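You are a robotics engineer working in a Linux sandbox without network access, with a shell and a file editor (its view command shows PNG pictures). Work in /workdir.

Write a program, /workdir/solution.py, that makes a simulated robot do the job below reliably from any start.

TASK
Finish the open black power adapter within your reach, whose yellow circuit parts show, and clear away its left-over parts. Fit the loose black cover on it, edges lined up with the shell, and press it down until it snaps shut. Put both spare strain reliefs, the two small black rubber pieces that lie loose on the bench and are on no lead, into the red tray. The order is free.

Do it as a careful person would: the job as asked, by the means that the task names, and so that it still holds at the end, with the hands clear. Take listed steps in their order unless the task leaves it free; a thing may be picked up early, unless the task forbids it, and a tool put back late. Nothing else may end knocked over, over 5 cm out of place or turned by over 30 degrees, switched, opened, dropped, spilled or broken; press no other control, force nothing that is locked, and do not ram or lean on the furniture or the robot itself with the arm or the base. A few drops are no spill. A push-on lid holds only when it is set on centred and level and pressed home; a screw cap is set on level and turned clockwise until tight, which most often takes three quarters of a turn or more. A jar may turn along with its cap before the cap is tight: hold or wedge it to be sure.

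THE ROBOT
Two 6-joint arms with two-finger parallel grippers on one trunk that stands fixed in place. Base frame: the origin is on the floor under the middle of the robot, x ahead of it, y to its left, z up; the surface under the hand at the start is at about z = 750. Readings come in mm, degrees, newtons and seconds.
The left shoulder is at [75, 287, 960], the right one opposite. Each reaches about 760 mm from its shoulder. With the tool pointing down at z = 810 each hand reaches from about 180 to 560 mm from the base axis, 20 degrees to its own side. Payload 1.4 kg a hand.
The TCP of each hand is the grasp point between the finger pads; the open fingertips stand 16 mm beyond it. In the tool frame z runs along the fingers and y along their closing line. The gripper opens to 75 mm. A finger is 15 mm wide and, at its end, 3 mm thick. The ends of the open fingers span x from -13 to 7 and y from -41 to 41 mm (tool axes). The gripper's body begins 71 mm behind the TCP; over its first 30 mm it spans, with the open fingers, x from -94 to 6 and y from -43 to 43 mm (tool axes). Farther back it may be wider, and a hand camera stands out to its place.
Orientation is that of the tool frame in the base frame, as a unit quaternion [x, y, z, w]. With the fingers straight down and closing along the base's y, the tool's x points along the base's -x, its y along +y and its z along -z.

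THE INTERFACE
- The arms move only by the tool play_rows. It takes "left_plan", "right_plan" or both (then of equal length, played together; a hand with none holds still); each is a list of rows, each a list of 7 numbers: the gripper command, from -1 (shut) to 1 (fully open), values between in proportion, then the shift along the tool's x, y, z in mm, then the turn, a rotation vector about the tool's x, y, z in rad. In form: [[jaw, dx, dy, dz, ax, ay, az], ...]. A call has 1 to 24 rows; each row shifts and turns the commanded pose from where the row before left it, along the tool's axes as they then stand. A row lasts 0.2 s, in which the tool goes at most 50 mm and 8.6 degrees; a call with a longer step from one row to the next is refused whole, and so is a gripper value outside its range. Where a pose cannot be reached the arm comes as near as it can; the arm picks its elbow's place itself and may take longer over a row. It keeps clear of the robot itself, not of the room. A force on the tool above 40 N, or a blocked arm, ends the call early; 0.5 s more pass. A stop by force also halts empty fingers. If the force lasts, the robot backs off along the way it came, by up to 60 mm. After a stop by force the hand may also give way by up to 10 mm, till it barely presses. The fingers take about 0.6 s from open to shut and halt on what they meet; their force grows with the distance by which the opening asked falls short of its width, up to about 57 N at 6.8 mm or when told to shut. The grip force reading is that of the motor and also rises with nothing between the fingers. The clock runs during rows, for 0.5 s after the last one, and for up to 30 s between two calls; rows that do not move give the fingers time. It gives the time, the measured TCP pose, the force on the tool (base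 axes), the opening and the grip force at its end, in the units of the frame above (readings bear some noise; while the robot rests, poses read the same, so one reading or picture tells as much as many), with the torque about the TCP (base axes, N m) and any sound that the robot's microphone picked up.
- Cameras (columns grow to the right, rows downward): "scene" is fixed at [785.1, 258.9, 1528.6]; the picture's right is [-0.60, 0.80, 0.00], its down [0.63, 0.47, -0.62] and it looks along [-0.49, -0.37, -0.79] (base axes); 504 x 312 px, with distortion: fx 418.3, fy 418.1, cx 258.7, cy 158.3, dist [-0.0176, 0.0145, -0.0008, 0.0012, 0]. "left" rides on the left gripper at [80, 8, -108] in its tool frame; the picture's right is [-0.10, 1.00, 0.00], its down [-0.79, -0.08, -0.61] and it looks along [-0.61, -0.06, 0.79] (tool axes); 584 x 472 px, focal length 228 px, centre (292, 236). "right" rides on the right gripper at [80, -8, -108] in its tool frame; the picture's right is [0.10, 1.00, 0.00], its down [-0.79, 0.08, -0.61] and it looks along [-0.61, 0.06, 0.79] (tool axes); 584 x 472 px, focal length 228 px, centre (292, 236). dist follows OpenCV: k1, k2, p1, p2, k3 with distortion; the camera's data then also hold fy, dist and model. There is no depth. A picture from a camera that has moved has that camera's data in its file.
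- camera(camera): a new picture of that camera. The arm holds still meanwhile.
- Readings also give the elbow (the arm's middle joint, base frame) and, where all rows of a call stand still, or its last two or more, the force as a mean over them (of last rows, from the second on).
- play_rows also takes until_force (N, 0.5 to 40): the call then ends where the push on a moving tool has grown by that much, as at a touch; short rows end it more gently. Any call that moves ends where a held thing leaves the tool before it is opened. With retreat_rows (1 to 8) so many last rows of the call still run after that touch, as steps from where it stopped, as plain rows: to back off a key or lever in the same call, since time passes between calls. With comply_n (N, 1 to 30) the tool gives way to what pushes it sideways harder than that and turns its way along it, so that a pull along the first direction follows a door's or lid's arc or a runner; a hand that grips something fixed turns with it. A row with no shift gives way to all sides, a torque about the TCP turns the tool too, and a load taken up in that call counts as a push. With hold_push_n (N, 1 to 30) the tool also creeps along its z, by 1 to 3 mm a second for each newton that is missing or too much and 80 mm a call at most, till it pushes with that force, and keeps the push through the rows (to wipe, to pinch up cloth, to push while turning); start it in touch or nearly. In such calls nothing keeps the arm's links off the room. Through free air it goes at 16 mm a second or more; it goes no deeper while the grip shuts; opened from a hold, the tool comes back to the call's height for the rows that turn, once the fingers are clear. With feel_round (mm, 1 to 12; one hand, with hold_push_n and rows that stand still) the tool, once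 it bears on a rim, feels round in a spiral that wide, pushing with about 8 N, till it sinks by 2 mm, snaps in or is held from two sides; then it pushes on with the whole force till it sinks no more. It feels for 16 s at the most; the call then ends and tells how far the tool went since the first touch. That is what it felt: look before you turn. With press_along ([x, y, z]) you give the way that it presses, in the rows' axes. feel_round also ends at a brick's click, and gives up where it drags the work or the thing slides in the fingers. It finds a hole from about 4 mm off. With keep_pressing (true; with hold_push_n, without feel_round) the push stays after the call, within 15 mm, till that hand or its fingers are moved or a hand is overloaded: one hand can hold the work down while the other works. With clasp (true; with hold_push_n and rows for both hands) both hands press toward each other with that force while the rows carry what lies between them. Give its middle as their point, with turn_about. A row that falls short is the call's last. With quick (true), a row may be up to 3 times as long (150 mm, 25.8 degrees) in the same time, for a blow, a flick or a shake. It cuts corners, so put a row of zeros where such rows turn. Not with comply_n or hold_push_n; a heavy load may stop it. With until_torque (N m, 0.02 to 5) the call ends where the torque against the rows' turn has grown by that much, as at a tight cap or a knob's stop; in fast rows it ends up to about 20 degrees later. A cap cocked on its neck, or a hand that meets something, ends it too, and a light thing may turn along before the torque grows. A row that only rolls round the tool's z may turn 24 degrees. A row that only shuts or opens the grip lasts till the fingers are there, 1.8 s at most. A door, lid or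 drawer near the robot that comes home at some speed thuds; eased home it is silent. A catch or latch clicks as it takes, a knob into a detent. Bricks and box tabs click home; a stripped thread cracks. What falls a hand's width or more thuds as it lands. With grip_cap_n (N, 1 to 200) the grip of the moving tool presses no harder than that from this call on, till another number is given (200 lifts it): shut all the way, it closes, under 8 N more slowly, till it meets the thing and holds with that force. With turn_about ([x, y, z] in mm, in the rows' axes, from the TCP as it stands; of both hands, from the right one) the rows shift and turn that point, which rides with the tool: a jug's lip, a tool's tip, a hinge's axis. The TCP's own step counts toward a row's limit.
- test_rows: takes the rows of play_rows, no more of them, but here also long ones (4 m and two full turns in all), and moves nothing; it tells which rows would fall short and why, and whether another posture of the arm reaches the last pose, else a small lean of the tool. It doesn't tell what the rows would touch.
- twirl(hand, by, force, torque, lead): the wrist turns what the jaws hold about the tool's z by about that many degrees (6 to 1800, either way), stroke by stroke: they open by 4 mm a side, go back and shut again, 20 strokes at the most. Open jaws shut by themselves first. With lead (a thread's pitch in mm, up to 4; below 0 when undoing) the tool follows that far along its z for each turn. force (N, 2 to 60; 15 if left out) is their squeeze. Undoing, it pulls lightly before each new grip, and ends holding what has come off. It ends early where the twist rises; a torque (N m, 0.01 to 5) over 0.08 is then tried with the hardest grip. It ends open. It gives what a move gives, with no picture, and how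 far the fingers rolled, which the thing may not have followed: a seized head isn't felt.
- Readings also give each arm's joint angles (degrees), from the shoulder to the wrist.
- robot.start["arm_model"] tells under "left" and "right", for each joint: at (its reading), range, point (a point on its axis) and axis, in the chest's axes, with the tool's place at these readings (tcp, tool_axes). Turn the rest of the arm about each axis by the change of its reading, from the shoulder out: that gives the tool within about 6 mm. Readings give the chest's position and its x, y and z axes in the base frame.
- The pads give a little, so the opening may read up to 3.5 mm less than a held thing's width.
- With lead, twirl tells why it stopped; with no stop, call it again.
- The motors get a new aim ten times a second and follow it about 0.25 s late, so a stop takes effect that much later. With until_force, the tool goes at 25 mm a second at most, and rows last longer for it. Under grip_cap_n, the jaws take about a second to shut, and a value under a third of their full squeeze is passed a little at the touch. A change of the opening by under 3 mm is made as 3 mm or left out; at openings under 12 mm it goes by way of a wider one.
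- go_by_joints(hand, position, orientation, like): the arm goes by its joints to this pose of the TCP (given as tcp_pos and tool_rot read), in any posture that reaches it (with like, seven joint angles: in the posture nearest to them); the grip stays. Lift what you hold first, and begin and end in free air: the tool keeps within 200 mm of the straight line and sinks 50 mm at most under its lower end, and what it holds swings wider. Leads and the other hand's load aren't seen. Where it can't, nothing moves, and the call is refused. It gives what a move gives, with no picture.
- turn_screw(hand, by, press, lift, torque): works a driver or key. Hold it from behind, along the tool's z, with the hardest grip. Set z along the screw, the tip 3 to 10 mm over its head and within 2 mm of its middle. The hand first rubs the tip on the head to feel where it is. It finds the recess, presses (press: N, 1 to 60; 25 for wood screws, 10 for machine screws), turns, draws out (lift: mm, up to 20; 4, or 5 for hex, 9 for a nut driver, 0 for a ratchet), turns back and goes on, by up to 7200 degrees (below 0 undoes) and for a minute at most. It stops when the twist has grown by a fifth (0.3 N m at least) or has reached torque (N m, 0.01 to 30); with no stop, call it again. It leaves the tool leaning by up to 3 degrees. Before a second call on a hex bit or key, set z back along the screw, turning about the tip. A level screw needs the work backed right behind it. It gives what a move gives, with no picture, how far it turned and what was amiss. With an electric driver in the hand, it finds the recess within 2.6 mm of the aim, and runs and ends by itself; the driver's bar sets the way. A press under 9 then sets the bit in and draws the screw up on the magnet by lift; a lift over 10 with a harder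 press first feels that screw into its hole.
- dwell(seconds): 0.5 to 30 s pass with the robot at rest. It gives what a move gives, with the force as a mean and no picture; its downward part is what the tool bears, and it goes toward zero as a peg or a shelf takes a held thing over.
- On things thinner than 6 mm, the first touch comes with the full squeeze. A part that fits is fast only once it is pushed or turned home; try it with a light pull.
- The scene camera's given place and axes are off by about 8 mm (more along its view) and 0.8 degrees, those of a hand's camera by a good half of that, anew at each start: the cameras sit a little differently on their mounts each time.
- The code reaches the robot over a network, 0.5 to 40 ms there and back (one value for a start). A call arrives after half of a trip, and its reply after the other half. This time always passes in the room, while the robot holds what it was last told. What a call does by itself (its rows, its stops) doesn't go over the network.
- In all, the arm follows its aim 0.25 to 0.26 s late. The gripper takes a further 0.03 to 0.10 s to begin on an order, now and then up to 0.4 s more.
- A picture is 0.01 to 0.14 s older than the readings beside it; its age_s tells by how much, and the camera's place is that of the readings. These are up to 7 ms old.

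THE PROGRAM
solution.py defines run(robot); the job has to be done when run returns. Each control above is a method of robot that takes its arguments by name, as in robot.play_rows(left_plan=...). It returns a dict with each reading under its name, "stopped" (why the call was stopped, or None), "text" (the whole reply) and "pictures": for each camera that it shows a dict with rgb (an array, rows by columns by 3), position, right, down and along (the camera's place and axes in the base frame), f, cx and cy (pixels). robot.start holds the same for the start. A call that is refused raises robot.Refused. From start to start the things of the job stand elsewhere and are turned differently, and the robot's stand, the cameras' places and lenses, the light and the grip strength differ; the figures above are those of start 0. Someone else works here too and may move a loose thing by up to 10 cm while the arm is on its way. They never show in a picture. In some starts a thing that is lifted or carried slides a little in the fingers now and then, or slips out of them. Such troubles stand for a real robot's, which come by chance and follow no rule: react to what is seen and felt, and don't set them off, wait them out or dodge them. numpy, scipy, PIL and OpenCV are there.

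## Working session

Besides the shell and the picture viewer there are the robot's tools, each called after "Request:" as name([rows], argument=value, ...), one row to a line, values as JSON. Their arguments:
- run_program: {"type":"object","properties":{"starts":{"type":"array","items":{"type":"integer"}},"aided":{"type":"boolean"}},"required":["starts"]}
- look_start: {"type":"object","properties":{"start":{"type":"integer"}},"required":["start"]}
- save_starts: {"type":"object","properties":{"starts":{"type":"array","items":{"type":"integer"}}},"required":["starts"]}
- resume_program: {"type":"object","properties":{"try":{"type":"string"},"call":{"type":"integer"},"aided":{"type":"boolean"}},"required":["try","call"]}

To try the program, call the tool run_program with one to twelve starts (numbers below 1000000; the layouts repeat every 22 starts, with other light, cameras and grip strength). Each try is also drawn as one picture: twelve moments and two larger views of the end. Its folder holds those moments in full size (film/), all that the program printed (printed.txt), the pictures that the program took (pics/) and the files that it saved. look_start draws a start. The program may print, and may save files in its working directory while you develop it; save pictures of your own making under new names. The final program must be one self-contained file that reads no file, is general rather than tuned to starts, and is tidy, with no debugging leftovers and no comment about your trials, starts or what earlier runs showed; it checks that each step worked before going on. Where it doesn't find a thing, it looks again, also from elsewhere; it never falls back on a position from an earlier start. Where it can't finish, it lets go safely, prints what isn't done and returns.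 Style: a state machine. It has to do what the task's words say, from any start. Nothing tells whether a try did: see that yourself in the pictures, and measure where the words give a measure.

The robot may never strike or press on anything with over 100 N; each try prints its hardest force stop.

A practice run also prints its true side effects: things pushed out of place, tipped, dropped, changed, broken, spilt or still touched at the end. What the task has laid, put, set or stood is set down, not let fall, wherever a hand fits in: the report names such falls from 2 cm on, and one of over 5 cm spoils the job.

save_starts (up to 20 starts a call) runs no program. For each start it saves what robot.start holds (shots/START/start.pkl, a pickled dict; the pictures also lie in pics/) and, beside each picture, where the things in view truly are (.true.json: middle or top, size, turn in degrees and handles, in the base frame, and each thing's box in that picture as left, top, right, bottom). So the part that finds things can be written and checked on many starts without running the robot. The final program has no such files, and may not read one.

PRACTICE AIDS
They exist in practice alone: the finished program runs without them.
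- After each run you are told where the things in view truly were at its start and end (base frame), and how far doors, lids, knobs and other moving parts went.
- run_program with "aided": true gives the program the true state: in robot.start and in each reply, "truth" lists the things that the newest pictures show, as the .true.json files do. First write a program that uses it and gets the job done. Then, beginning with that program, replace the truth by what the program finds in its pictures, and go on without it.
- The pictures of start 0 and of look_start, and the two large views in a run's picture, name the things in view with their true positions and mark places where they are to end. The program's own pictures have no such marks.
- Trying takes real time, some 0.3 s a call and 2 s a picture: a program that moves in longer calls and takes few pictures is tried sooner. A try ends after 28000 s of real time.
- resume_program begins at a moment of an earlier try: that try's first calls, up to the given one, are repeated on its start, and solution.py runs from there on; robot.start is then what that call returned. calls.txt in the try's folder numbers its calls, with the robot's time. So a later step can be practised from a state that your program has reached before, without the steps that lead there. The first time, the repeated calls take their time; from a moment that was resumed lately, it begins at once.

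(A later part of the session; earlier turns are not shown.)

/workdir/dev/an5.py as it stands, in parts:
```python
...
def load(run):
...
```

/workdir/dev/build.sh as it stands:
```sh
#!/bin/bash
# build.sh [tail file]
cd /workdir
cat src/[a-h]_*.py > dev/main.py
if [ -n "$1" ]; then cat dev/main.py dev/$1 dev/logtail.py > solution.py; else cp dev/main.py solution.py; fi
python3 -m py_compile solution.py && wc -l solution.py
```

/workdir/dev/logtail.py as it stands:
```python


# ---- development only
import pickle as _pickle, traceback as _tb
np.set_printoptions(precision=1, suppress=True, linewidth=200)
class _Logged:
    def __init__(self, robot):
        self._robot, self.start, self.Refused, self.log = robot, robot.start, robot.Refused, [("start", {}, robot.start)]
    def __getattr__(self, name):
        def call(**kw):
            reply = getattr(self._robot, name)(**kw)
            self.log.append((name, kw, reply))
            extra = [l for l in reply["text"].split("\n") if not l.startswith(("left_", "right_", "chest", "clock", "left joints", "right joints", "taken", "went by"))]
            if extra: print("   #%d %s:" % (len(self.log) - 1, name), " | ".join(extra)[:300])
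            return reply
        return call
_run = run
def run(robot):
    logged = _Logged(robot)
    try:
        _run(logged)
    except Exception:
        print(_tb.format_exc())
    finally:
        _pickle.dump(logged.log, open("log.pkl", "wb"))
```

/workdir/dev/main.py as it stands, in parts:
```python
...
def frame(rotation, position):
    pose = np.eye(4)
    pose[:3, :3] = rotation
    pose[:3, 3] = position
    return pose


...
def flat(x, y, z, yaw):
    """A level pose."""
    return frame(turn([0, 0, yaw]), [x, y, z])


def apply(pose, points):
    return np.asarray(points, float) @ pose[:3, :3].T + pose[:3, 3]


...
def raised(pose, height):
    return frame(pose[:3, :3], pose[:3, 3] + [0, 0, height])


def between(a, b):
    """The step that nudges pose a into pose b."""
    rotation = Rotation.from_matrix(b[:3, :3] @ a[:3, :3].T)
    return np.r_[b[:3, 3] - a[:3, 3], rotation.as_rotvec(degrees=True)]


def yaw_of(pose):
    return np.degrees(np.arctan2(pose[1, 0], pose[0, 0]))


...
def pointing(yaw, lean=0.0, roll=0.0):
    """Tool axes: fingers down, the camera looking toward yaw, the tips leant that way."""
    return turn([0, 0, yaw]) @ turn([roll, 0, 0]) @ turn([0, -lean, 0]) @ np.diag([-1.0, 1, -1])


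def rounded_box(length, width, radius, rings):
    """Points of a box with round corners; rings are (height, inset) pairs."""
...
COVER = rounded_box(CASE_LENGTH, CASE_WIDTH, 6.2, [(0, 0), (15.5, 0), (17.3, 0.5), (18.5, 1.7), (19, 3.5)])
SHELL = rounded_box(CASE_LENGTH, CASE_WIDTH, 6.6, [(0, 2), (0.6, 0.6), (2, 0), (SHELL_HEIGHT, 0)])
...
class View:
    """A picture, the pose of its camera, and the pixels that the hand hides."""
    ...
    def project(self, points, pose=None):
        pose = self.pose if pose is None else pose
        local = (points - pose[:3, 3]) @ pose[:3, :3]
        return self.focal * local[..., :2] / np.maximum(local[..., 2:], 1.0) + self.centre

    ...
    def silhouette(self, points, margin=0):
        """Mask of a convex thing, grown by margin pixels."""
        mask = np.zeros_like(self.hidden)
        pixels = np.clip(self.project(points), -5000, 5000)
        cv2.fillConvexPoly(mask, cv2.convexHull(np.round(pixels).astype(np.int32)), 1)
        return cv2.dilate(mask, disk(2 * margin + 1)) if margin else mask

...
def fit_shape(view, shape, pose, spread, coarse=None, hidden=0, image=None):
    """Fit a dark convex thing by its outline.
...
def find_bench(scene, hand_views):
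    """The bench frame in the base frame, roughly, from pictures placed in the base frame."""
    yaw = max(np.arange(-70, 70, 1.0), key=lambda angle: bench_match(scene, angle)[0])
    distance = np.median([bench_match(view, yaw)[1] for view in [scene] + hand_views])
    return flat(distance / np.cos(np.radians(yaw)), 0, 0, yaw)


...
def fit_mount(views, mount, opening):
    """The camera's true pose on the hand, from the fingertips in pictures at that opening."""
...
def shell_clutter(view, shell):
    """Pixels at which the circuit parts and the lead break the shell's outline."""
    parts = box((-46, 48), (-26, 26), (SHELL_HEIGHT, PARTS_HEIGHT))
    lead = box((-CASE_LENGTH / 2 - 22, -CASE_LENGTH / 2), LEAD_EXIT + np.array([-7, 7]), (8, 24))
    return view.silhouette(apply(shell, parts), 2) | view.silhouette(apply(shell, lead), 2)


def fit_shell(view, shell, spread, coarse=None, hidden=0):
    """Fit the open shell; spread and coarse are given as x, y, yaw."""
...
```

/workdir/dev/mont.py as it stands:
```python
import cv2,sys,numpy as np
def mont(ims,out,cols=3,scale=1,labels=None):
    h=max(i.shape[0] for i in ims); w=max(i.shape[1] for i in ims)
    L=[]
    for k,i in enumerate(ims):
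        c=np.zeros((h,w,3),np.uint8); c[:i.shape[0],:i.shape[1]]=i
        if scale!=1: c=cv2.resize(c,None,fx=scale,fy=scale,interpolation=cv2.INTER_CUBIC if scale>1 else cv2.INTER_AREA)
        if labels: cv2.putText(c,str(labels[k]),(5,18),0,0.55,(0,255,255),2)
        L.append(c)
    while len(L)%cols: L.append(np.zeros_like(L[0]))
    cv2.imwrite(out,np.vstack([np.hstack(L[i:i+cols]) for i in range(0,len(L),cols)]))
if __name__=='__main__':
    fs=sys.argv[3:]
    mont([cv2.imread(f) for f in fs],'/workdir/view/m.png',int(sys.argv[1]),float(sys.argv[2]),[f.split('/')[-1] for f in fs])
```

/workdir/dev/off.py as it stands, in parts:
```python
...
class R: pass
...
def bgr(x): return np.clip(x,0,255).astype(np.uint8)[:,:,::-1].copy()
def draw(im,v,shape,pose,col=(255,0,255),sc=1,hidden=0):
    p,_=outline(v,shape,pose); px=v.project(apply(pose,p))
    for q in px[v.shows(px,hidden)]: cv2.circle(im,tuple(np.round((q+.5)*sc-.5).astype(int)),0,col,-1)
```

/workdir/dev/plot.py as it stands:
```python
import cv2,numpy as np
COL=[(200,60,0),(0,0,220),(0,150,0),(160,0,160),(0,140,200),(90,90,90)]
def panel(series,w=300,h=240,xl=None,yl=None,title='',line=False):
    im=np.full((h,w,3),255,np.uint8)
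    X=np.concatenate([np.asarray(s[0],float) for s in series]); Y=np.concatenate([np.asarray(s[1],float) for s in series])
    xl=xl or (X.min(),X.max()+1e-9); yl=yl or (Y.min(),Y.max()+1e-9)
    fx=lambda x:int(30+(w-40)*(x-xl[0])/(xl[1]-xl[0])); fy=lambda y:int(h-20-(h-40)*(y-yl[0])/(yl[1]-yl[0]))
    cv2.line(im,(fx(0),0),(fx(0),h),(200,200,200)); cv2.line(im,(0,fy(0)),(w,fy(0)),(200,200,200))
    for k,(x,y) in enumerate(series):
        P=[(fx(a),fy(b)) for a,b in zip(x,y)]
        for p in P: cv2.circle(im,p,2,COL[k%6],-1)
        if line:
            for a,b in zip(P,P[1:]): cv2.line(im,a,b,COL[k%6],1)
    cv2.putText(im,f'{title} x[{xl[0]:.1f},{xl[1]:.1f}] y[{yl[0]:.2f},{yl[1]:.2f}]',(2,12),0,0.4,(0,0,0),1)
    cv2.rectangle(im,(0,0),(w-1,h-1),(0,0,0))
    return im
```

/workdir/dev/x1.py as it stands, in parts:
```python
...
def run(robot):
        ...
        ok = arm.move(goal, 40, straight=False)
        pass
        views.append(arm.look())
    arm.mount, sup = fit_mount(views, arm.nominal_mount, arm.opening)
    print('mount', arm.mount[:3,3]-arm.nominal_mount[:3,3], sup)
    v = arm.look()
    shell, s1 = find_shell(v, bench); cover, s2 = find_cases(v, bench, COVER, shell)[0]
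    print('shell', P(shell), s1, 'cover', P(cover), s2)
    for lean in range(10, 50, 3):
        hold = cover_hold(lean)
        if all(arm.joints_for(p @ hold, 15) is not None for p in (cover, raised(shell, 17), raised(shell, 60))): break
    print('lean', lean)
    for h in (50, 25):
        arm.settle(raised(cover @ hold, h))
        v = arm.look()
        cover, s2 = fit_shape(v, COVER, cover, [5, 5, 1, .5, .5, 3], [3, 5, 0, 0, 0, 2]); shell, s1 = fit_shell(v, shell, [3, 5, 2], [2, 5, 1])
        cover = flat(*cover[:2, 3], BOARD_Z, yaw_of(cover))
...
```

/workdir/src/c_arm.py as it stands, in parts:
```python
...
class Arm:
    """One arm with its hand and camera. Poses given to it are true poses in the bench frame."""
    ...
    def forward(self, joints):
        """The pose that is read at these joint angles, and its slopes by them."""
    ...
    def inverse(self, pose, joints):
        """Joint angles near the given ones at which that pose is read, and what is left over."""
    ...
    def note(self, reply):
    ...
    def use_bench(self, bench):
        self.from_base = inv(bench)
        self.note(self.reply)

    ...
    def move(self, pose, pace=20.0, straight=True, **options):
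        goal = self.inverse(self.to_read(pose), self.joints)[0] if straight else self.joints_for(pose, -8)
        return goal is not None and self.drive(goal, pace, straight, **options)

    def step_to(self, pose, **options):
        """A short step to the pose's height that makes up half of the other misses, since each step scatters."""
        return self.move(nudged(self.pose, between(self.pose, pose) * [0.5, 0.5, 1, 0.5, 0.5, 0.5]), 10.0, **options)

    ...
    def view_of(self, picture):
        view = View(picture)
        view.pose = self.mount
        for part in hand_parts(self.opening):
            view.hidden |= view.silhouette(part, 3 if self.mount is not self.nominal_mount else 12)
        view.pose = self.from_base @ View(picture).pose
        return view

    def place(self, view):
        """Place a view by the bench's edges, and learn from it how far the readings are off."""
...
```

View /workdir/view/m.png

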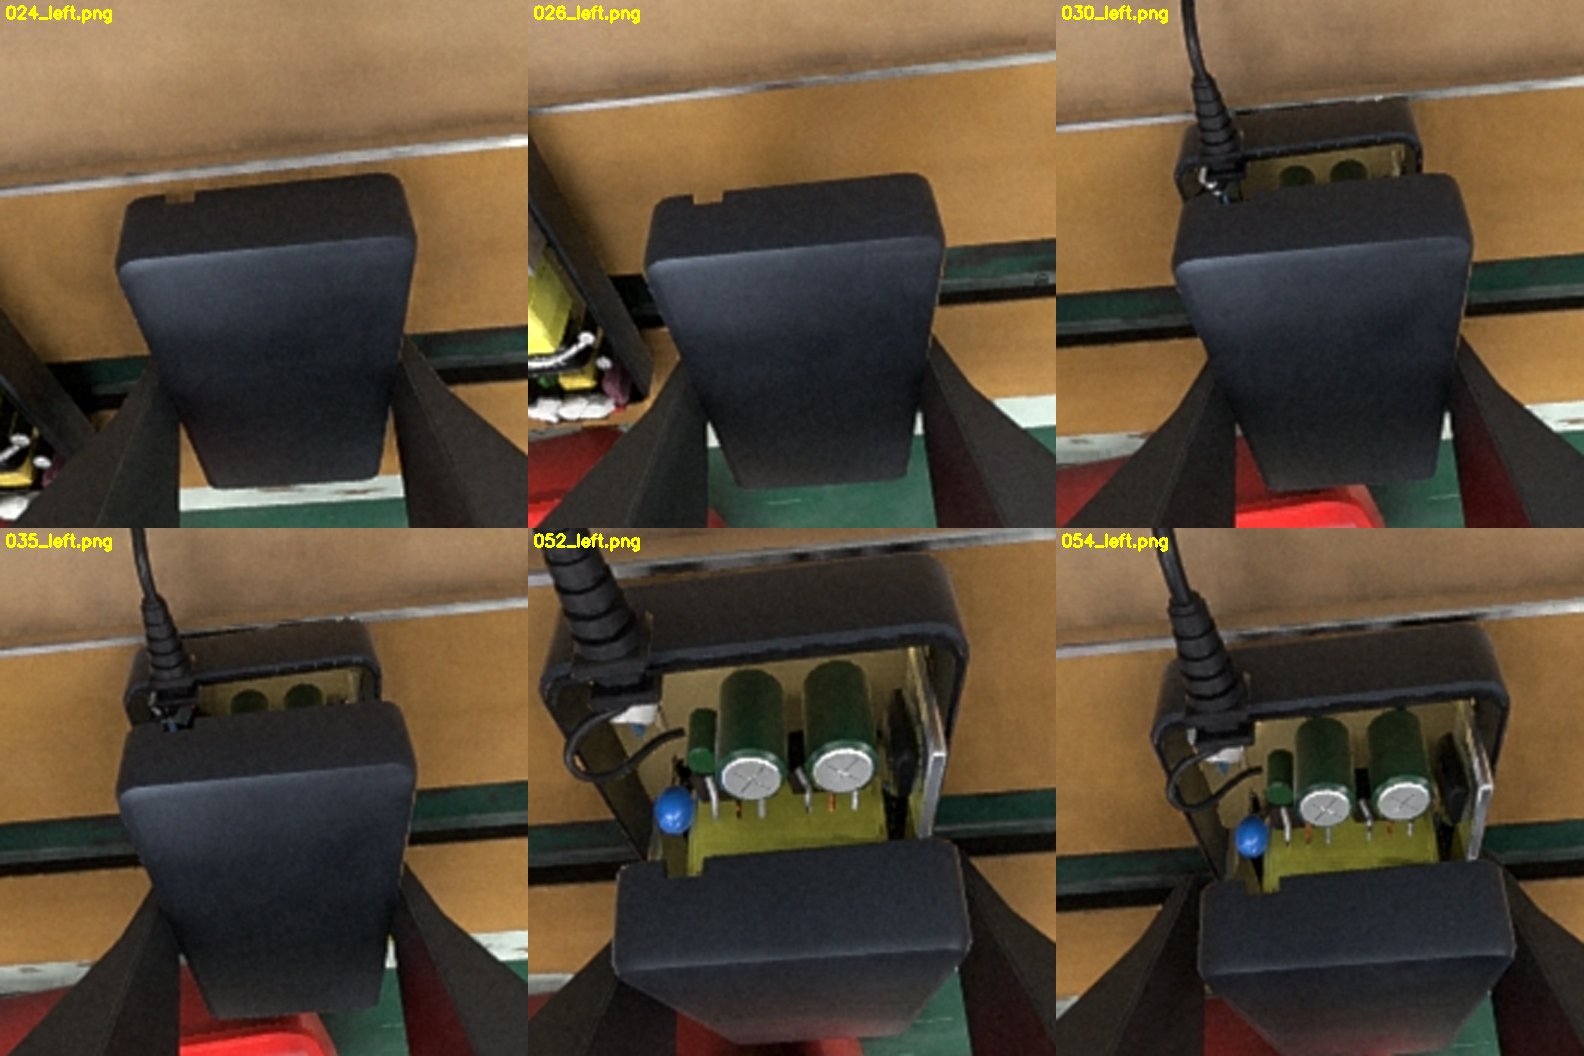

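```bash
cd /workdir && cat > dev/x3.py <<'EOF'
def P(p): return np.r_[p[:3,3], Rotation.from_matrix(p[:3,:3]).as_rotvec(degrees=True)]
def run(robot):
    V, held, shell = _pickle.load(open('/workdir/runs/013_start3/state.pkl', 'rb'))
    arm = Arm.__new__(Arm); vars(arm).update(V); arm.robot = robot
    def look(shell, held):
        v = arm.look(); c, s2 = fit_shape(v, COVER, arm.pose @ held, [1, .5, 1, .3, 2, .3])
        sh, s1 = fit_shell(v, shell, [2, 3, 1], None, hidden=v.silhouette(apply(c, COVER), 3))
        return sh, inv(arm.pose) @ c
    for off in [(0, 0), (0, -1), (0, -2), (0, -3), (0, 1), (0, 2), (2, 0), (-2, 0), (-4, 0), (0, 0)]:
        sag = arm.sag.copy(); pw = arm.play_width.copy()
        goal = lambda h: raised(shell @ flat(off[0], off[1], 0, 0), h) @ inv(held)
        arm.move(raised(arm.pose, 30), 15); arm.move(goal(52), 10); arm.move(goal(40), 10); arm.step_to(goal(37))
        shell, held = look(shell, held); s0 = shell
        tr = []
        for h in np.arange(35, 10, -2.):
            arm.step_to(goal(h)); rel = P(inv(shell) @ arm.pose @ held); tr.append((h, *rel[:3], arm.force[2]))
            if rel[2] - h > 2.5 and arm.force[2] > 3: break
        shell, held = look(shell, held)
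        print(off, 'end', P(inv(shell) @ arm.pose @ held), 'shell', between(s0, shell)[[0, 1, 5]], 'yaw %.1f' % yaw_of(shell))
        print('   y', np.array(tr)[:, 2], 'z', np.array(tr)[-4:, 3], 'f', np.array(tr)[-4:, 4])
        arm.sag, arm.play_width = sag, pw
EOF
dev/build.sh x3.py
```

```text
794 solution.py
```

Request:
resume_program(try="013_start3", call=26, aided=true)

```text
start 3: the program ran to its end; ended at 127 s after 138 calls; force stops 0; side effects: adapter/cap is still touched; picture: runs/014_start3/film.png
truly, at the start (base frame, mm): closed power adapter middle [489.0, 14.0, 772.0], turned -133.0 degrees; spare strain relief middle [322.0, -55.0, 754.0], turned -36.0 degrees; red reject tray middle [559.0, -168.0, 775.0], turned -123.0 degrees; spare strain relief middle [404.0, -131.0, 760.0], turned -50.0 degrees; white rag middle [220.0, -131.0, 762.0], its own corners [[306.0, -111.0, 760.0], [252.0, -137.0, 753.0], [191.0, -226.0, 758.0], [138.0, -41.0, 742.0]], 49% lying open; output lead middle [420.0, 99.0, 756.0]; strain relief middle [435.0, 41.0, 773.0], turned -133.0 degrees; white rag middle [366.0, -364.0, 764.0], its own corners [[446.0, -328.0, 755.0], [387.0, -353.0, 751.0], [265.0, -423.0, 753.0], [365.0, -242.0, 751.0]], 40% lying open; coiled lead middle [471.0, 180.0, 755.0], turned 47.0 degrees; plug lead middle [496.0, 226.0, 752.0]; adapter cover middle [559.0, 78.0, 765.0], turned -135.0 degrees; barrel plug middle [547.0, 260.0, 755.0], turned -135.0 degrees
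truly, at the end (base frame, mm): closed power adapter middle [479.0, 21.0, 772.0], turned -135.0 degrees; spare strain relief middle [322.0, -55.0, 754.0], turned -36.0 degrees; red reject tray middle [559.0, -168.0, 775.0], turned -123.0 degrees; spare strain relief middle [404.0, -131.0, 760.0], turned -50.0 degrees; adapter cover middle [482.0, 20.0, 787.0], turned -134.0 degrees; strain relief middle [426.0, 51.0, 774.0], turned -131.0 degrees; output lead middle [413.0, 104.0, 757.0]; coiled lead middle [471.0, 180.0, 755.0], turned 47.0 degrees; plug lead middle [496.0, 226.0, 752.0]; white rag middle [220.0, -131.0, 762.0], its own corners [[306.0, -111.0, 760.0], [252.0, -137.0, 753.0], [191.0, -226.0, 758.0], [138.0, -41.0, 742.0]], 49% lying open; white rag middle [366.0, -364.0, 764.0], its own corners [[446.0, -328.0, 755.0], [387.0, -353.0, 751.0], [265.0, -423.0, 753.0], [365.0, -242.0, 751.0]], 40% lying open; aluminium profile middle [707.0, -240.0, 770.0], turned -133.0 degrees
(0, 0) end [ 4.   0.2 20.9  0.1 -0.2  0.3] shell [-0.1 -0.6 -0.5] yaw -0.2
   y [-0.5 -0.4 -0.7 -0.8  0.1 -0.3  0.7  0.   0.5 -0.4] z [23.5 23.1 20.6 20.1] f [2.7 1.1 2.  4.7]
(0, -1) end [ 2.9 -2.5 28.8 -0.1 -0.4 -1.1] shell [0.1 1.3 0.8] yaw 1.9
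   y [-1.9 -1.4 -1.3 -2.1 -1.5 -1.1] z [29.8 29.3 29.4 28.6] f [0.9 0.9 2.2 3.1]
(0, -2) end [ 0.5 -2.  28.1  0.1 -0.1  0. ] shell [0.  0.  0.1] yaw 2.0
   y [-1.9 -2.9 -1.3 -2.5 -2.  -2. ] z [32.  29.6 28.1 27.8] f [2.3 1.8 2.8 3.6]
(0, -3) end [ 1.2 -2.5 28.  -0.   0.2  0.1] shell [ 0.1 -0.   0. ] yaw 1.9
   y [-3.4 -4.  -3.6 -3.6 -2.5 -3.  -3.7 -2.5] z [28.1 27.9 27.7 27.3] f [2.5 1.8 2.8 7.2]
(0, 1) end [ 3.4  2.1 31.7  0.2 -0.6  0.7] shell [-0.2 -0.4 -0.6] yaw 0.9
   y [0.  0.3 0.9 1.3 1.6] z [31.3 31.9 31.  30.5] f [0.8 0.2 0.9 3.3]
(0, 2) end [ 2.5  2.5 31.5 -0.2 -0.5  0.1] shell [-0.1 -0.6 -0.2] yaw 0.8
   y [1.9 2.1 1.5 2.3 1.8] z [32.9 32.1 31.5 31.4] f [2.3 1.9 2.5 4.1]
(2, 0) end [ 4.3 -0.5 20.9  0.1 -0.2  0.2] shell [-0.2  0.3 -0.4] yaw 0.5
   y [ 2.3  1.3 -0.2 -0.3 -1.2 -0.4  0.2 -1.   0.1 -0.3] z [24.1 22.  21.1 20.4] f [0.4 2.3 1.7 4.1]
(-2, 0) end [-1.4  0.5 20.7 -0.1 -1.   0. ] shell [ 0.1 -0.3  0.1] yaw 1.1
   y [-1.7 -0.6 -0.9 -0.6 -1.  -1.1 -0.3  0.2 -0.3  0.2] z [23.2 20.9 19.8 19.6] f [1.7 1.  2.2 3.5]
(-4, 0) end [-1.3  0.  24.3  0.1  0.1  0.6] shell [-2.1  0.7 -0.5] yaw 0.7
   y [ 0.3 -0.5  0.5  0.3  0.1  0.3 -0.3  0.8] z [27.4 25.3 24.1 24.1] f [1.5 2.5 1.9 3.3]
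(0, 0) end [ 3.4  0.3 21.2 -0.1 -0.8  0.2] shell [ 0.1 -0.1 -0. ] yaw 0.4
   y [-0.5 -0.4 -0.3 -0.7 -0.9 -0.6 -0.4 -0.7 -0.4  0.3] z [23.2 23.  22.6 20.8] f [0.6 0.5 2.7 4.1]
```

```bash
cd /workdir/dev && cat > an6.py <<'EOF'
from off import *
def P(p): return np.r_[p[:3,3], Rotation.from_matrix(p[:3,:3]).as_rotvec(degrees=True)]
V, held, shell = pickle.load(open('/workdir/runs/013_start3/state.pkl', 'rb'))
arm = Arm.__new__(Arm); vars(arm).update(V)
L=pickle.load(open('../runs/014_start3/log.pkl','rb')); ims=[]; views=[]
for n,k,rep in L[1:]:
    if n=='play_rows': arm.note(rep); continue
    v=arm.place(arm.view_of(rep['pictures']['left']))
    c, s2 = fit_shape(v, COVER, arm.pose @ held, [1, .5, 1, .3, 2, .3]); hid=v.silhouette(apply(c, COVER), 3)
    shell, s1 = fit_shell(v, shell, [2, 3, 1], None, hidden=hid); held=inv(arm.pose)@c
    print('err',arm.error,'shell',P(shell)[[0,1,5]],'%.2f'%s1,'held',P(held@inv(pickle.load(open('/workdir/runs/013_start3/state.pkl', 'rb'))[1])),'rel',P(inv(shell)@c)[[0,1,2,5]])
    views.append((v,shell,c))
    sc=4; im=cv2.resize(bgr(v.rgb*1.4),None,fx=sc,fy=sc,interpolation=cv2.INTER_CUBIC)
    draw(im,v,SHELL,shell,(0,255,0),sc,hid|shell_clutter(v,shell)); draw(im,v,COVER,c,(255,0,255),sc)
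    ims.append(im[100*sc:205*sc,215*sc:345*sc])
pickle.dump(views,open('v14.pkl','wb'))
mont([ims[i] for i in (0,1,2,3,4,12,13,15,19)],'../view/m.png',3,1)
EOF
python3 an6.py
```

```text
err [-9.5  0.  -2.5  0.6  1.9 -0.2] shell [-16.7   1.5   0.3] 0.93 held [ 0.4 -0.   0.3 -0.  -0.6 -0. ] rel [-0.1  0.7 36.3  0.7]
err [-9.1  0.  -1.9  0.6  1.9 -0.2] shell [-16.8   0.9  -0.2] 0.91 held [ 0.2 -0.   0.1 -0.  -0.2  0. ] rel [ 4.   0.2 20.9  0.3]
err [-9.4  0.  -2.4  0.7  1.9 -0.3] shell [-17.8   2.3   1.1] 0.98 held [ 0.3 -0.   0.2 -0.  -0.3  0. ] rel [-0.3 -2.6 35.1 -1.6]
err [-9.1  0.  -2.2  0.6  1.9 -0.5] shell [-17.7   3.5   1.9] 0.98 held [ 0.2 -0.   0.2 -0.1 -0.1  0. ] rel [ 2.9 -2.5 28.8 -1.1]
err [-9.3  0.  -2.7  0.6  1.9 -0.4] shell [-18.1   3.8   1.9] 1.00 held [ 0.2  0.   0.1 -0.1 -0.1 -0. ] rel [-1.6 -2.6 35.5  0.4]
err [-9.2  0.  -2.4  0.6  1.9 -0.4] shell [-18.1   3.9   2. ] 0.95 held [ 0.2  0.   0.1 -0.1 -0.  -0. ] rel [ 0.5 -2.  28.1  0. ]
err [-9.2  0.  -2.3  0.7  1.9 -0.4] shell [-18.7   4.1   1.9] 0.98 held [ 0.4 -0.   0.2 -0.  -0.6 -0. ] rel [ 0.7 -2.4 36.3  0.2]
err [-9.3  0.  -1.8  0.6  1.9 -0.4] shell [-18.7   4.1   1.9] 1.00 held [ 0.1  0.   0.1 -0.1 -0.1 -0. ] rel [ 1.2 -2.5 28.   0.1]
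err [-9.1  0.  -3.6  0.5  2.  -0.5] shell [-19.3   5.4   1.5] 0.88 held [ 0.2  0.   0.1 -0.1 -0.2 -0. ] rel [-2.3 -0.4 35.3  0.3]
err [-9.   0.  -2.4  0.7  1.9 -0.5] shell [-19.5   5.    0.9] 0.93 held [ 0.3 -0.   0.1 -0.1 -0.3  0. ] rel [ 3.4  2.1 31.7  0.7]
err [-8.8  0.  -2.5  0.6  1.9 -0.5] shell [-19.4   4.8   1. ] 0.88 held [ 0.2 -0.   0.1 -0.1 -0.2  0. ] rel [-0.7  2.1 36.3 -0. ]
err [-8.9  0.  -2.4  0.6  1.8 -0.4] shell [-19.5   4.2   0.8] 0.89 held [ 0.2 -0.   0.1 -0.1 -0.1  0. ] rel [ 2.5  2.5 31.5  0.1]
err [-9.6  0.  -2.7  0.5  1.9 -0.3] shell [-19.4   2.1   0.9] 0.98 held [ 0.2 -0.   0.1 -0.1 -0.3  0. ] rel [ 0.7  2.4 37.5  0.1]
err [-9.4  0.  -2.2  0.5  2.  -0.3] shell [-19.7   2.4   0.5] 0.95 held [ 0.1 -0.   0.  -0.1 -0.1  0. ] rel [ 4.3 -0.5 20.9  0.2]
err [-9.3  0.  -3.7  0.6  2.  -0.5] shell [-20.6   4.6   1. ] 0.81 held [ 0.2 -0.   0.1 -0.1 -0.1  0. ] rel [-1.6 -2.  34.8 -0.7]
err [-8.9  0.  -2.2  0.6  1.9 -0.5] shell [-20.5   4.3   1.1] 0.76 held [ 0.8  0.   0.3 -0.1 -0.9  0. ] rel [-1.4  0.5 20.7  0. ]
err [-9.   0.  -2.4  0.5  1.8 -0.5] shell [-23.8   3.    1.3] 0.79 held [ 0.3 -0.   0.2 -0.1 -0.3 -0. ] rel [-0.3  1.  36.9 -0.1]
err [-9.1  0.  -2.4  0.5  1.9 -0.4] shell [-25.9   3.7   0.7] 0.92 held [ 0.1 -0.  -0.  -0.1 -0.2  0. ] rel [-1.3  0.  24.3  0.6]
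err [-9.2  0.  -2.7  0.6  2.  -0.5] shell [-28.2   4.3   0.4] 0.68 held [ 0.2 -0.   0.1 -0.1 -0.2  0. ] rel [ 2.1 -0.3 36.7  0.1]
err [-8.9  0.  -2.4  0.5  1.9 -0.5] shell [-28.1   4.2   0.4] 0.83 held [ 0.3 -0.  -0.  -0.1 -0.3  0. ] rel [ 3.4  0.3 21.2  0.2]
```

View /workdir/view/m.png

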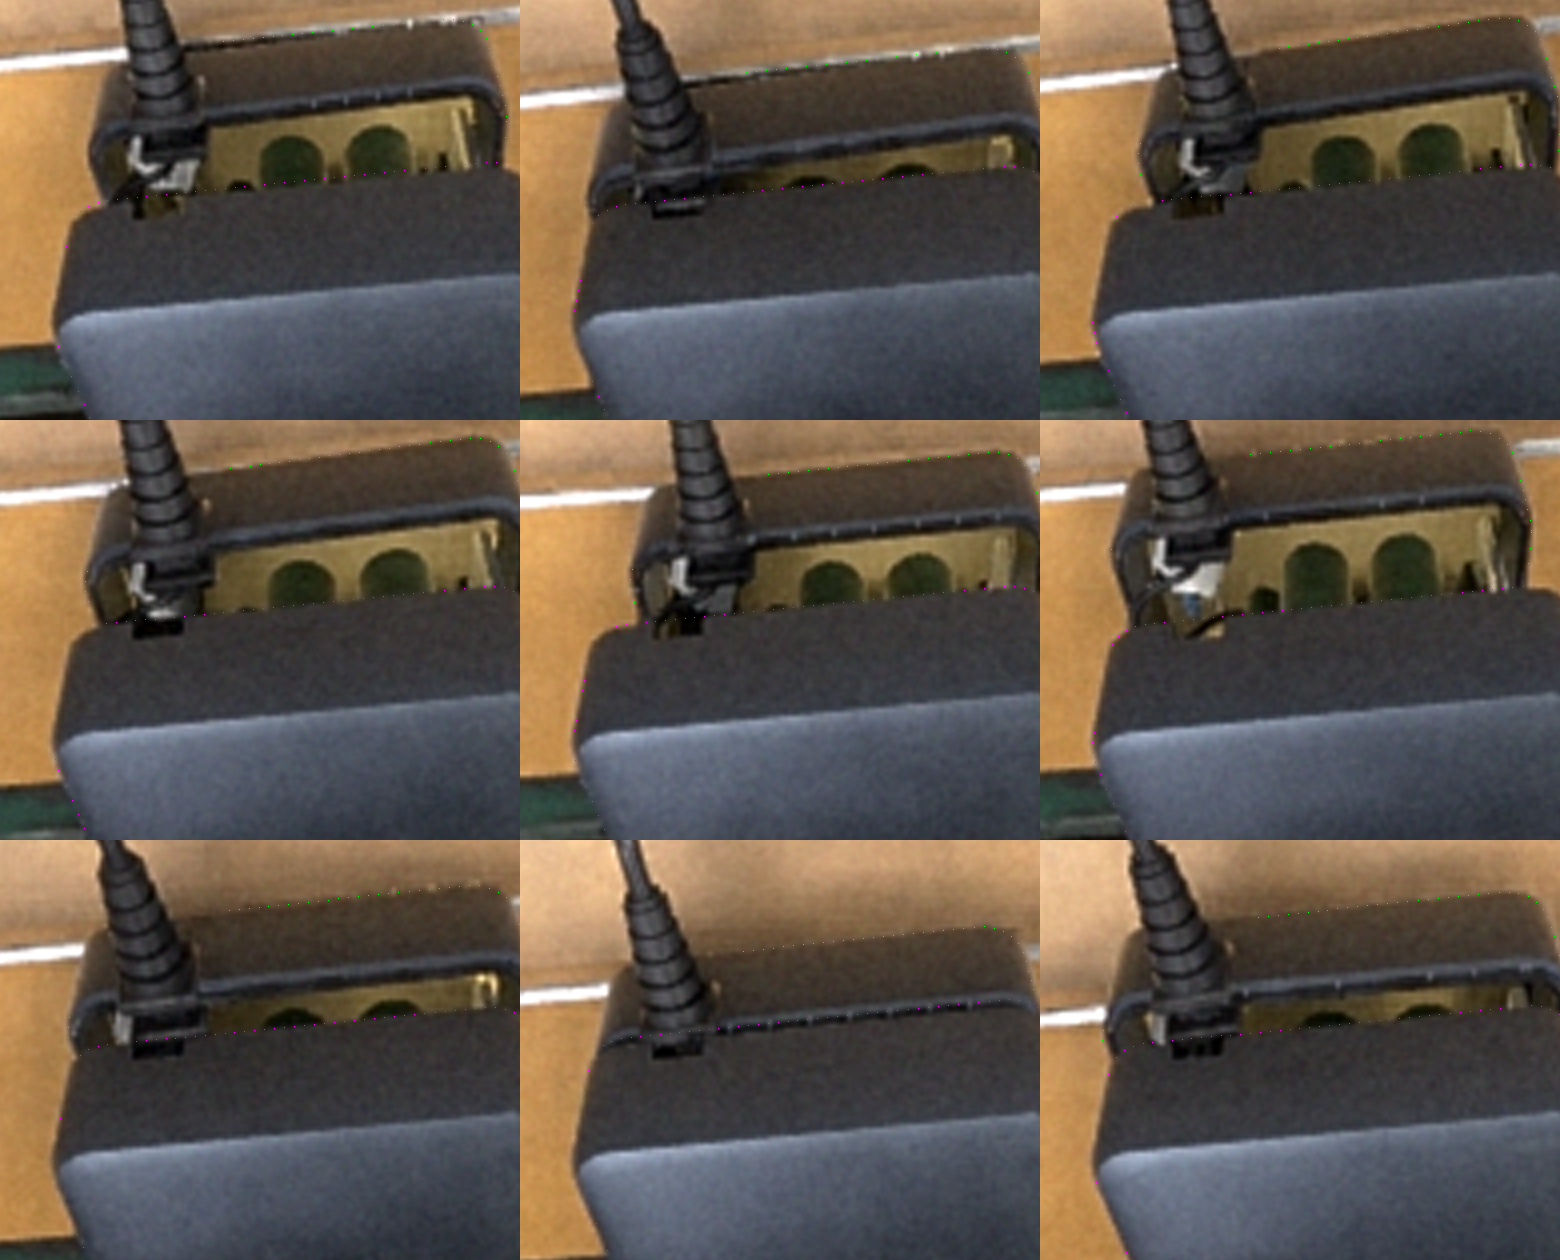

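```bash
cd /workdir/dev && cat > an7.py <<'EOF'
from off import *
from plot import panel
np.set_printoptions(precision=2,suppress=True,linewidth=200)
L=pickle.load(open('../runs/013_start3/log.pkl','rb')); L2=pickle.load(open('../runs/014_start3/log.pkl','rb'))
def series(L):
    r=R(); r.start=L[0][2]; a=Arm(r,'left'); cmd=a.read_pose.copy(); out=[]
    for n,k,rep in L[1:]:
        if n!='play_rows': continue
        if 'hold_push_n' in k: break
        for row in k['left_plan']: cmd=cmd@frame(Rotation.from_rotvec(row[4:]).as_matrix(),row[1:4])
        a.note(rep); q=a.inverse(cmd,a.joints)[0]; J=a.forward(a.joints)[1]
        tau=np.degrees(J[:3]).T@np.array(rep['left_ft_force'])/1000+J[3:].T@rep['left_wrist_torque']
        out.append(np.r_[q-a.joints,tau])
    return np.array(out)
A=series(L); B=series(L[:27]+L2[1:])[-110:]
ims=[panel([(B[:,j],-B[:,6+j]),(A[-12:,j],-A[-12:,6+j])],400,300,title=f'j{j}') for j in range(6)]
for j in range(6):
    X=np.vstack([A[-12:],B]); k=np.polyfit(X[:,j],-X[:,6+j],1); print(j,np.degrees(k[0]),k[1],np.corrcoef(X[:,j],-X[:,6+j])[0,1])
mont(ims,'../view/m.png',3,1)
EOF
python3 an7.py
```

```text
0 86.19074096048077 -0.13641423306905767 0.6627198877606367
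1 60.331599402146054 0.21384158802114622 0.7377086382544924
2 94.10671553764082 -0.31381371798822727 0.5633750570192678
3 -8.784049483813751 -0.05158347477552713 -0.11367193255067395
4 -1.8814611316505647 0.013606756186793263 -0.07034477047066427
5 3.040411434541805 -0.0057703310783050995 0.16816775581788976
```

View /workdir/view/m.png

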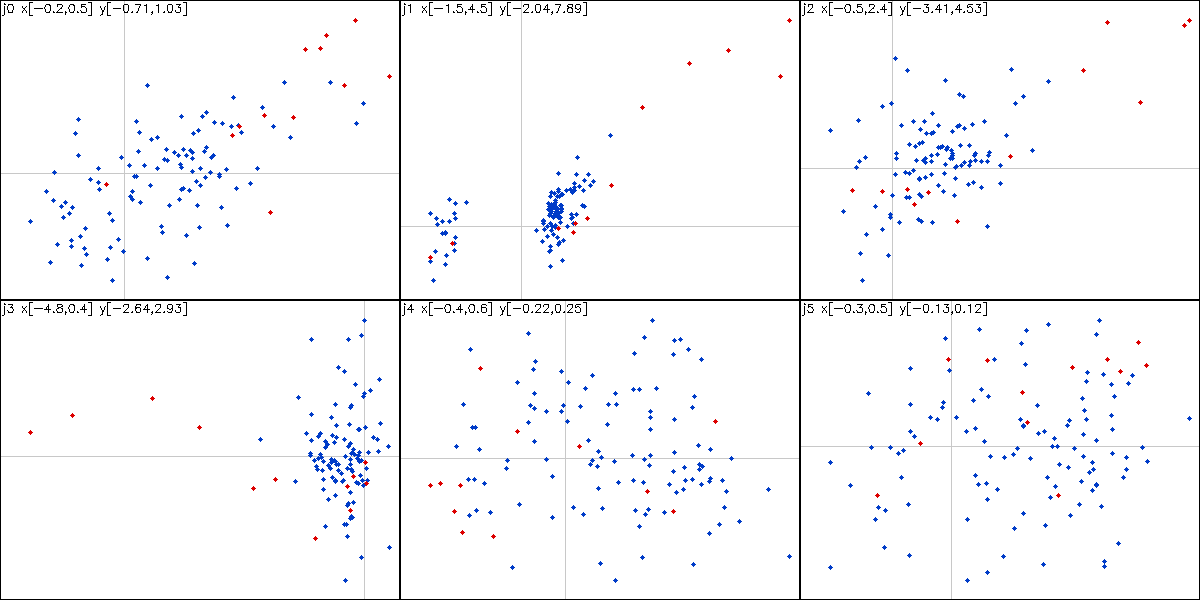

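```bash
cd /workdir/dev && cat >> off.py <<'EOF'
def P(p): return np.r_[p[:3,3], Rotation.from_matrix(p[:3,:3]).as_rotvec(degrees=True)]
def run_views(run, side='left', pre=None, mount=None):
    """all pictures of one arm in a logged run, placed"""
    L=pickle.load(open(f'../runs/{run}/log.pkl','rb'))
    if pre: L=pickle.load(open(f'../runs/{pre[0]}/log.pkl','rb'))[:pre[1]+1]+L[1:]
    r=R(); r.start=L[0][2]; arms=[Arm(r,h) for h in ('left','right')]; pics=r.start['pictures']
    B=find_bench(View(pics['scene']),[a.view_of(pics[a.side]) for a in arms]); a=arms[side=='right']; a.use_bench(B)
    out=[a.place(a.view_of(pics[side]))]; out[0].call=0
    for i,(n,k,rep) in enumerate(L[1:],1):
        if n!='camera': a.note(rep)
        elif k['camera']==side:
            v=a.place(a.view_of(rep['pictures'][side])); v.call=i; v.tool=a.pose; v.opening=a.opening; v.error=a.error; out.append(v)
            if len(out)==4: a.mount=fit_mount(out,a.nominal_mount,a.opening)[0]
    return B,out
def line(im,v,pts,col,sc):
    px=(v.project(pts)+.5)*sc-.5
    for q in px: cv2.circle(im,tuple(np.round(q).astype(int)),1,col,-1)
def dense(ring,n=3.):
    out=[]
    for a,b in zip(ring,np.roll(ring,-1,0)):
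        k=max(1,int(norm(b-a)/n)); out+=[a+(b-a)*t/k for t in range(k)]
    return np.array(out)
def zoom(v,pts,sc,gain=1.5,pad=8):
    px=v.project(pts); lo=np.maximum(px.min(0)-pad,0).astype(int); hi=(px.max(0)+pad).astype(int)
    im=cv2.resize(bgr(255*(v.rgb/255*gain)**.8),None,fx=sc,fy=sc,interpolation=cv2.INTER_CUBIC)
    return im,np.s_[lo[1]*sc:hi[1]*sc,lo[0]*sc:hi[0]*sc]
EOF
cat > an8.py <<'EOF'
from off import *
B,V=run_views('013_start3'); pickle.dump((B,V),open('v13.pkl','wb'))
print([v.call for v in V])
ims=[]
for i,sc in ((5,6),(8,5),(-1,6),(-2,5)):
    v=V[i]; sh,su=fit_shell(v,flat(-16.5,2,756,1.8),[3,5,2],[2,4,1],hidden=v.silhouette(apply(flat(12,3,779,1),COVER),8) if i<0 else 0); print(P(sh),su)
    im,sl=zoom(v,apply(sh,SHELL),sc,1.2)
    line(im,v,apply(sh,dense(rounded_box(104,58,6.6,[(17,0)]))),(0,255,0),sc)
    line(im,v,apply(sh,dense(rounded_box(104,58,6.6,[(0.6,0.6)]))),(255,255,0),sc)
    line(im,v,apply(sh,dense(rounded_box(104,58,6.6,[(19,2.6)]))),(255,0,255),sc)
    ims.append(im[sl][:620])
mont(ims,'../view/m.png',2,1)
EOF
python3 an8.py
```

```text
[0, 2, 4, 6, 7, 11, 15, 21, 23, 26, 31, 37, 39, 41, 43, 45, 47]
[-16.9   7.4 756.    0.    0.    1.7] 0.7108433734939759
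[-16.9   6.6 756.    0.    0.    2.1] 0.5443037974683544
[-16.6   1.5 756.    0.    0.   -0.1] 0.8360655737704918
[-16.6   1.3 756.    0.    0.   -0.1] 0.8142857142857143
```

View /workdir/view/m.png

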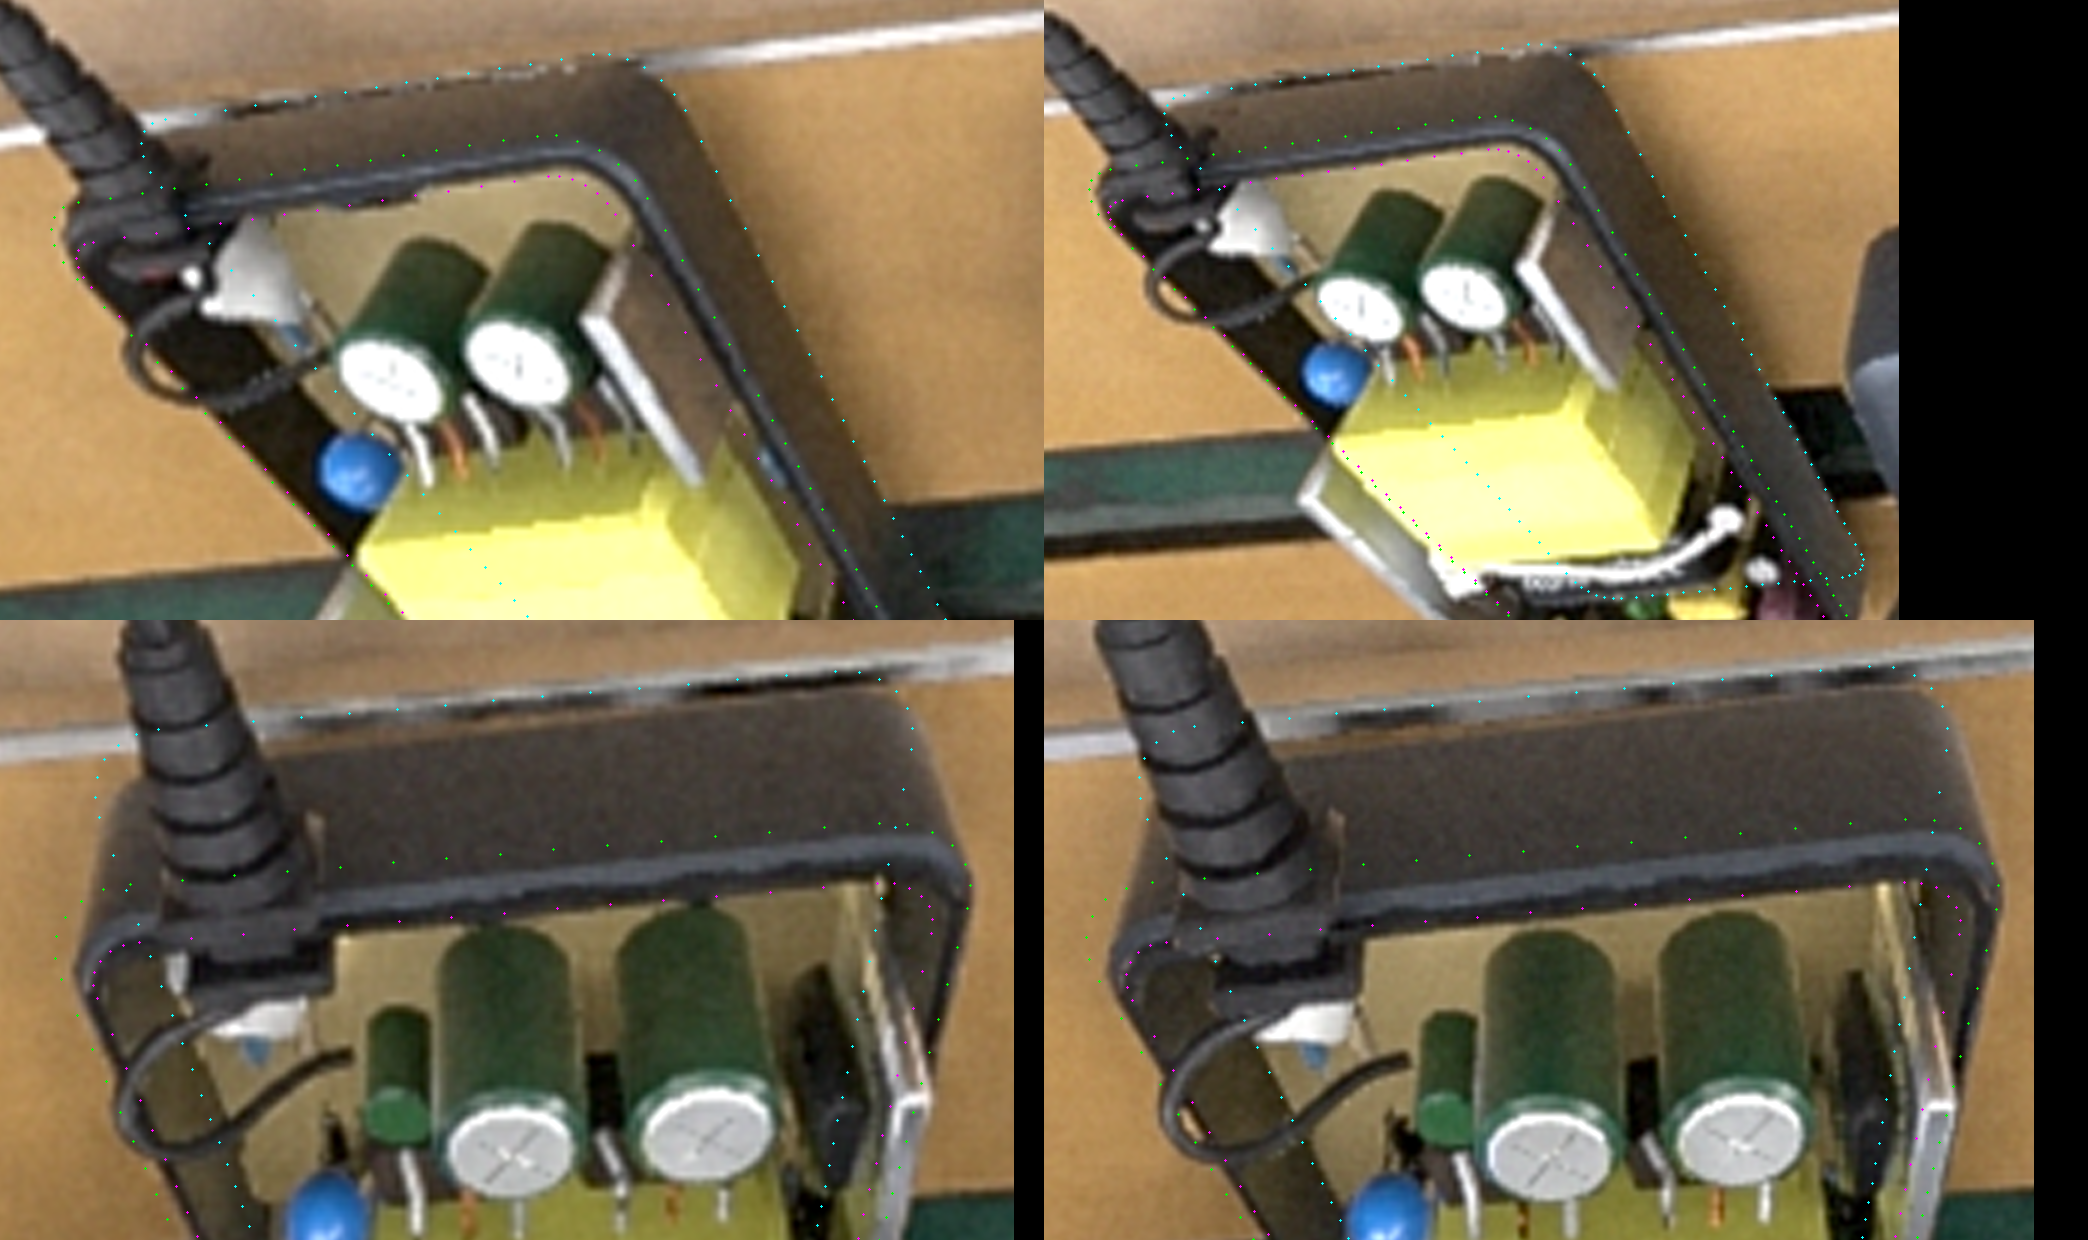

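```bash
cd /workdir && python3 - <<'EOF'
s=open('dev/x1.py').read()
s=s[:s.index("    for lean in range(10, 50, 3)")]+'''    x0, y0 = shell[:2, 3]
    for dx, dy, z, lean, yaw in [(0, 0, 825, 20, 0), (-25, 0, 825, 8, 0), (20, 0, 825, 35, 0), (0, 0, 870, 20, 0), (-40, 0, 860, 0, 0), (0, -60, 825, 20, 0), (0, -20, 830, 20, 30), (0, 20, 830, 20, -35), (10, 50, 825, 25, 0), (0, 95, 810, 25, 0), (0, 95, 850, 25, 0), (10, 95, 805, 38, 0), (0, 130, 820, 25, -25), (0, 60, 830, 15, -70)]:
        arm.move(raised(frame(pointing(yaw, lean), [x0 + dx, y0 + dy, z]), 15), 30); arm.move(frame(pointing(yaw, lean), [x0 + dx, y0 + dy, z])); arm.look()
'''
open('dev/x4.py','w').write(s)
EOF
dev/build.sh x4.py
```

```text
801 solution.py
```

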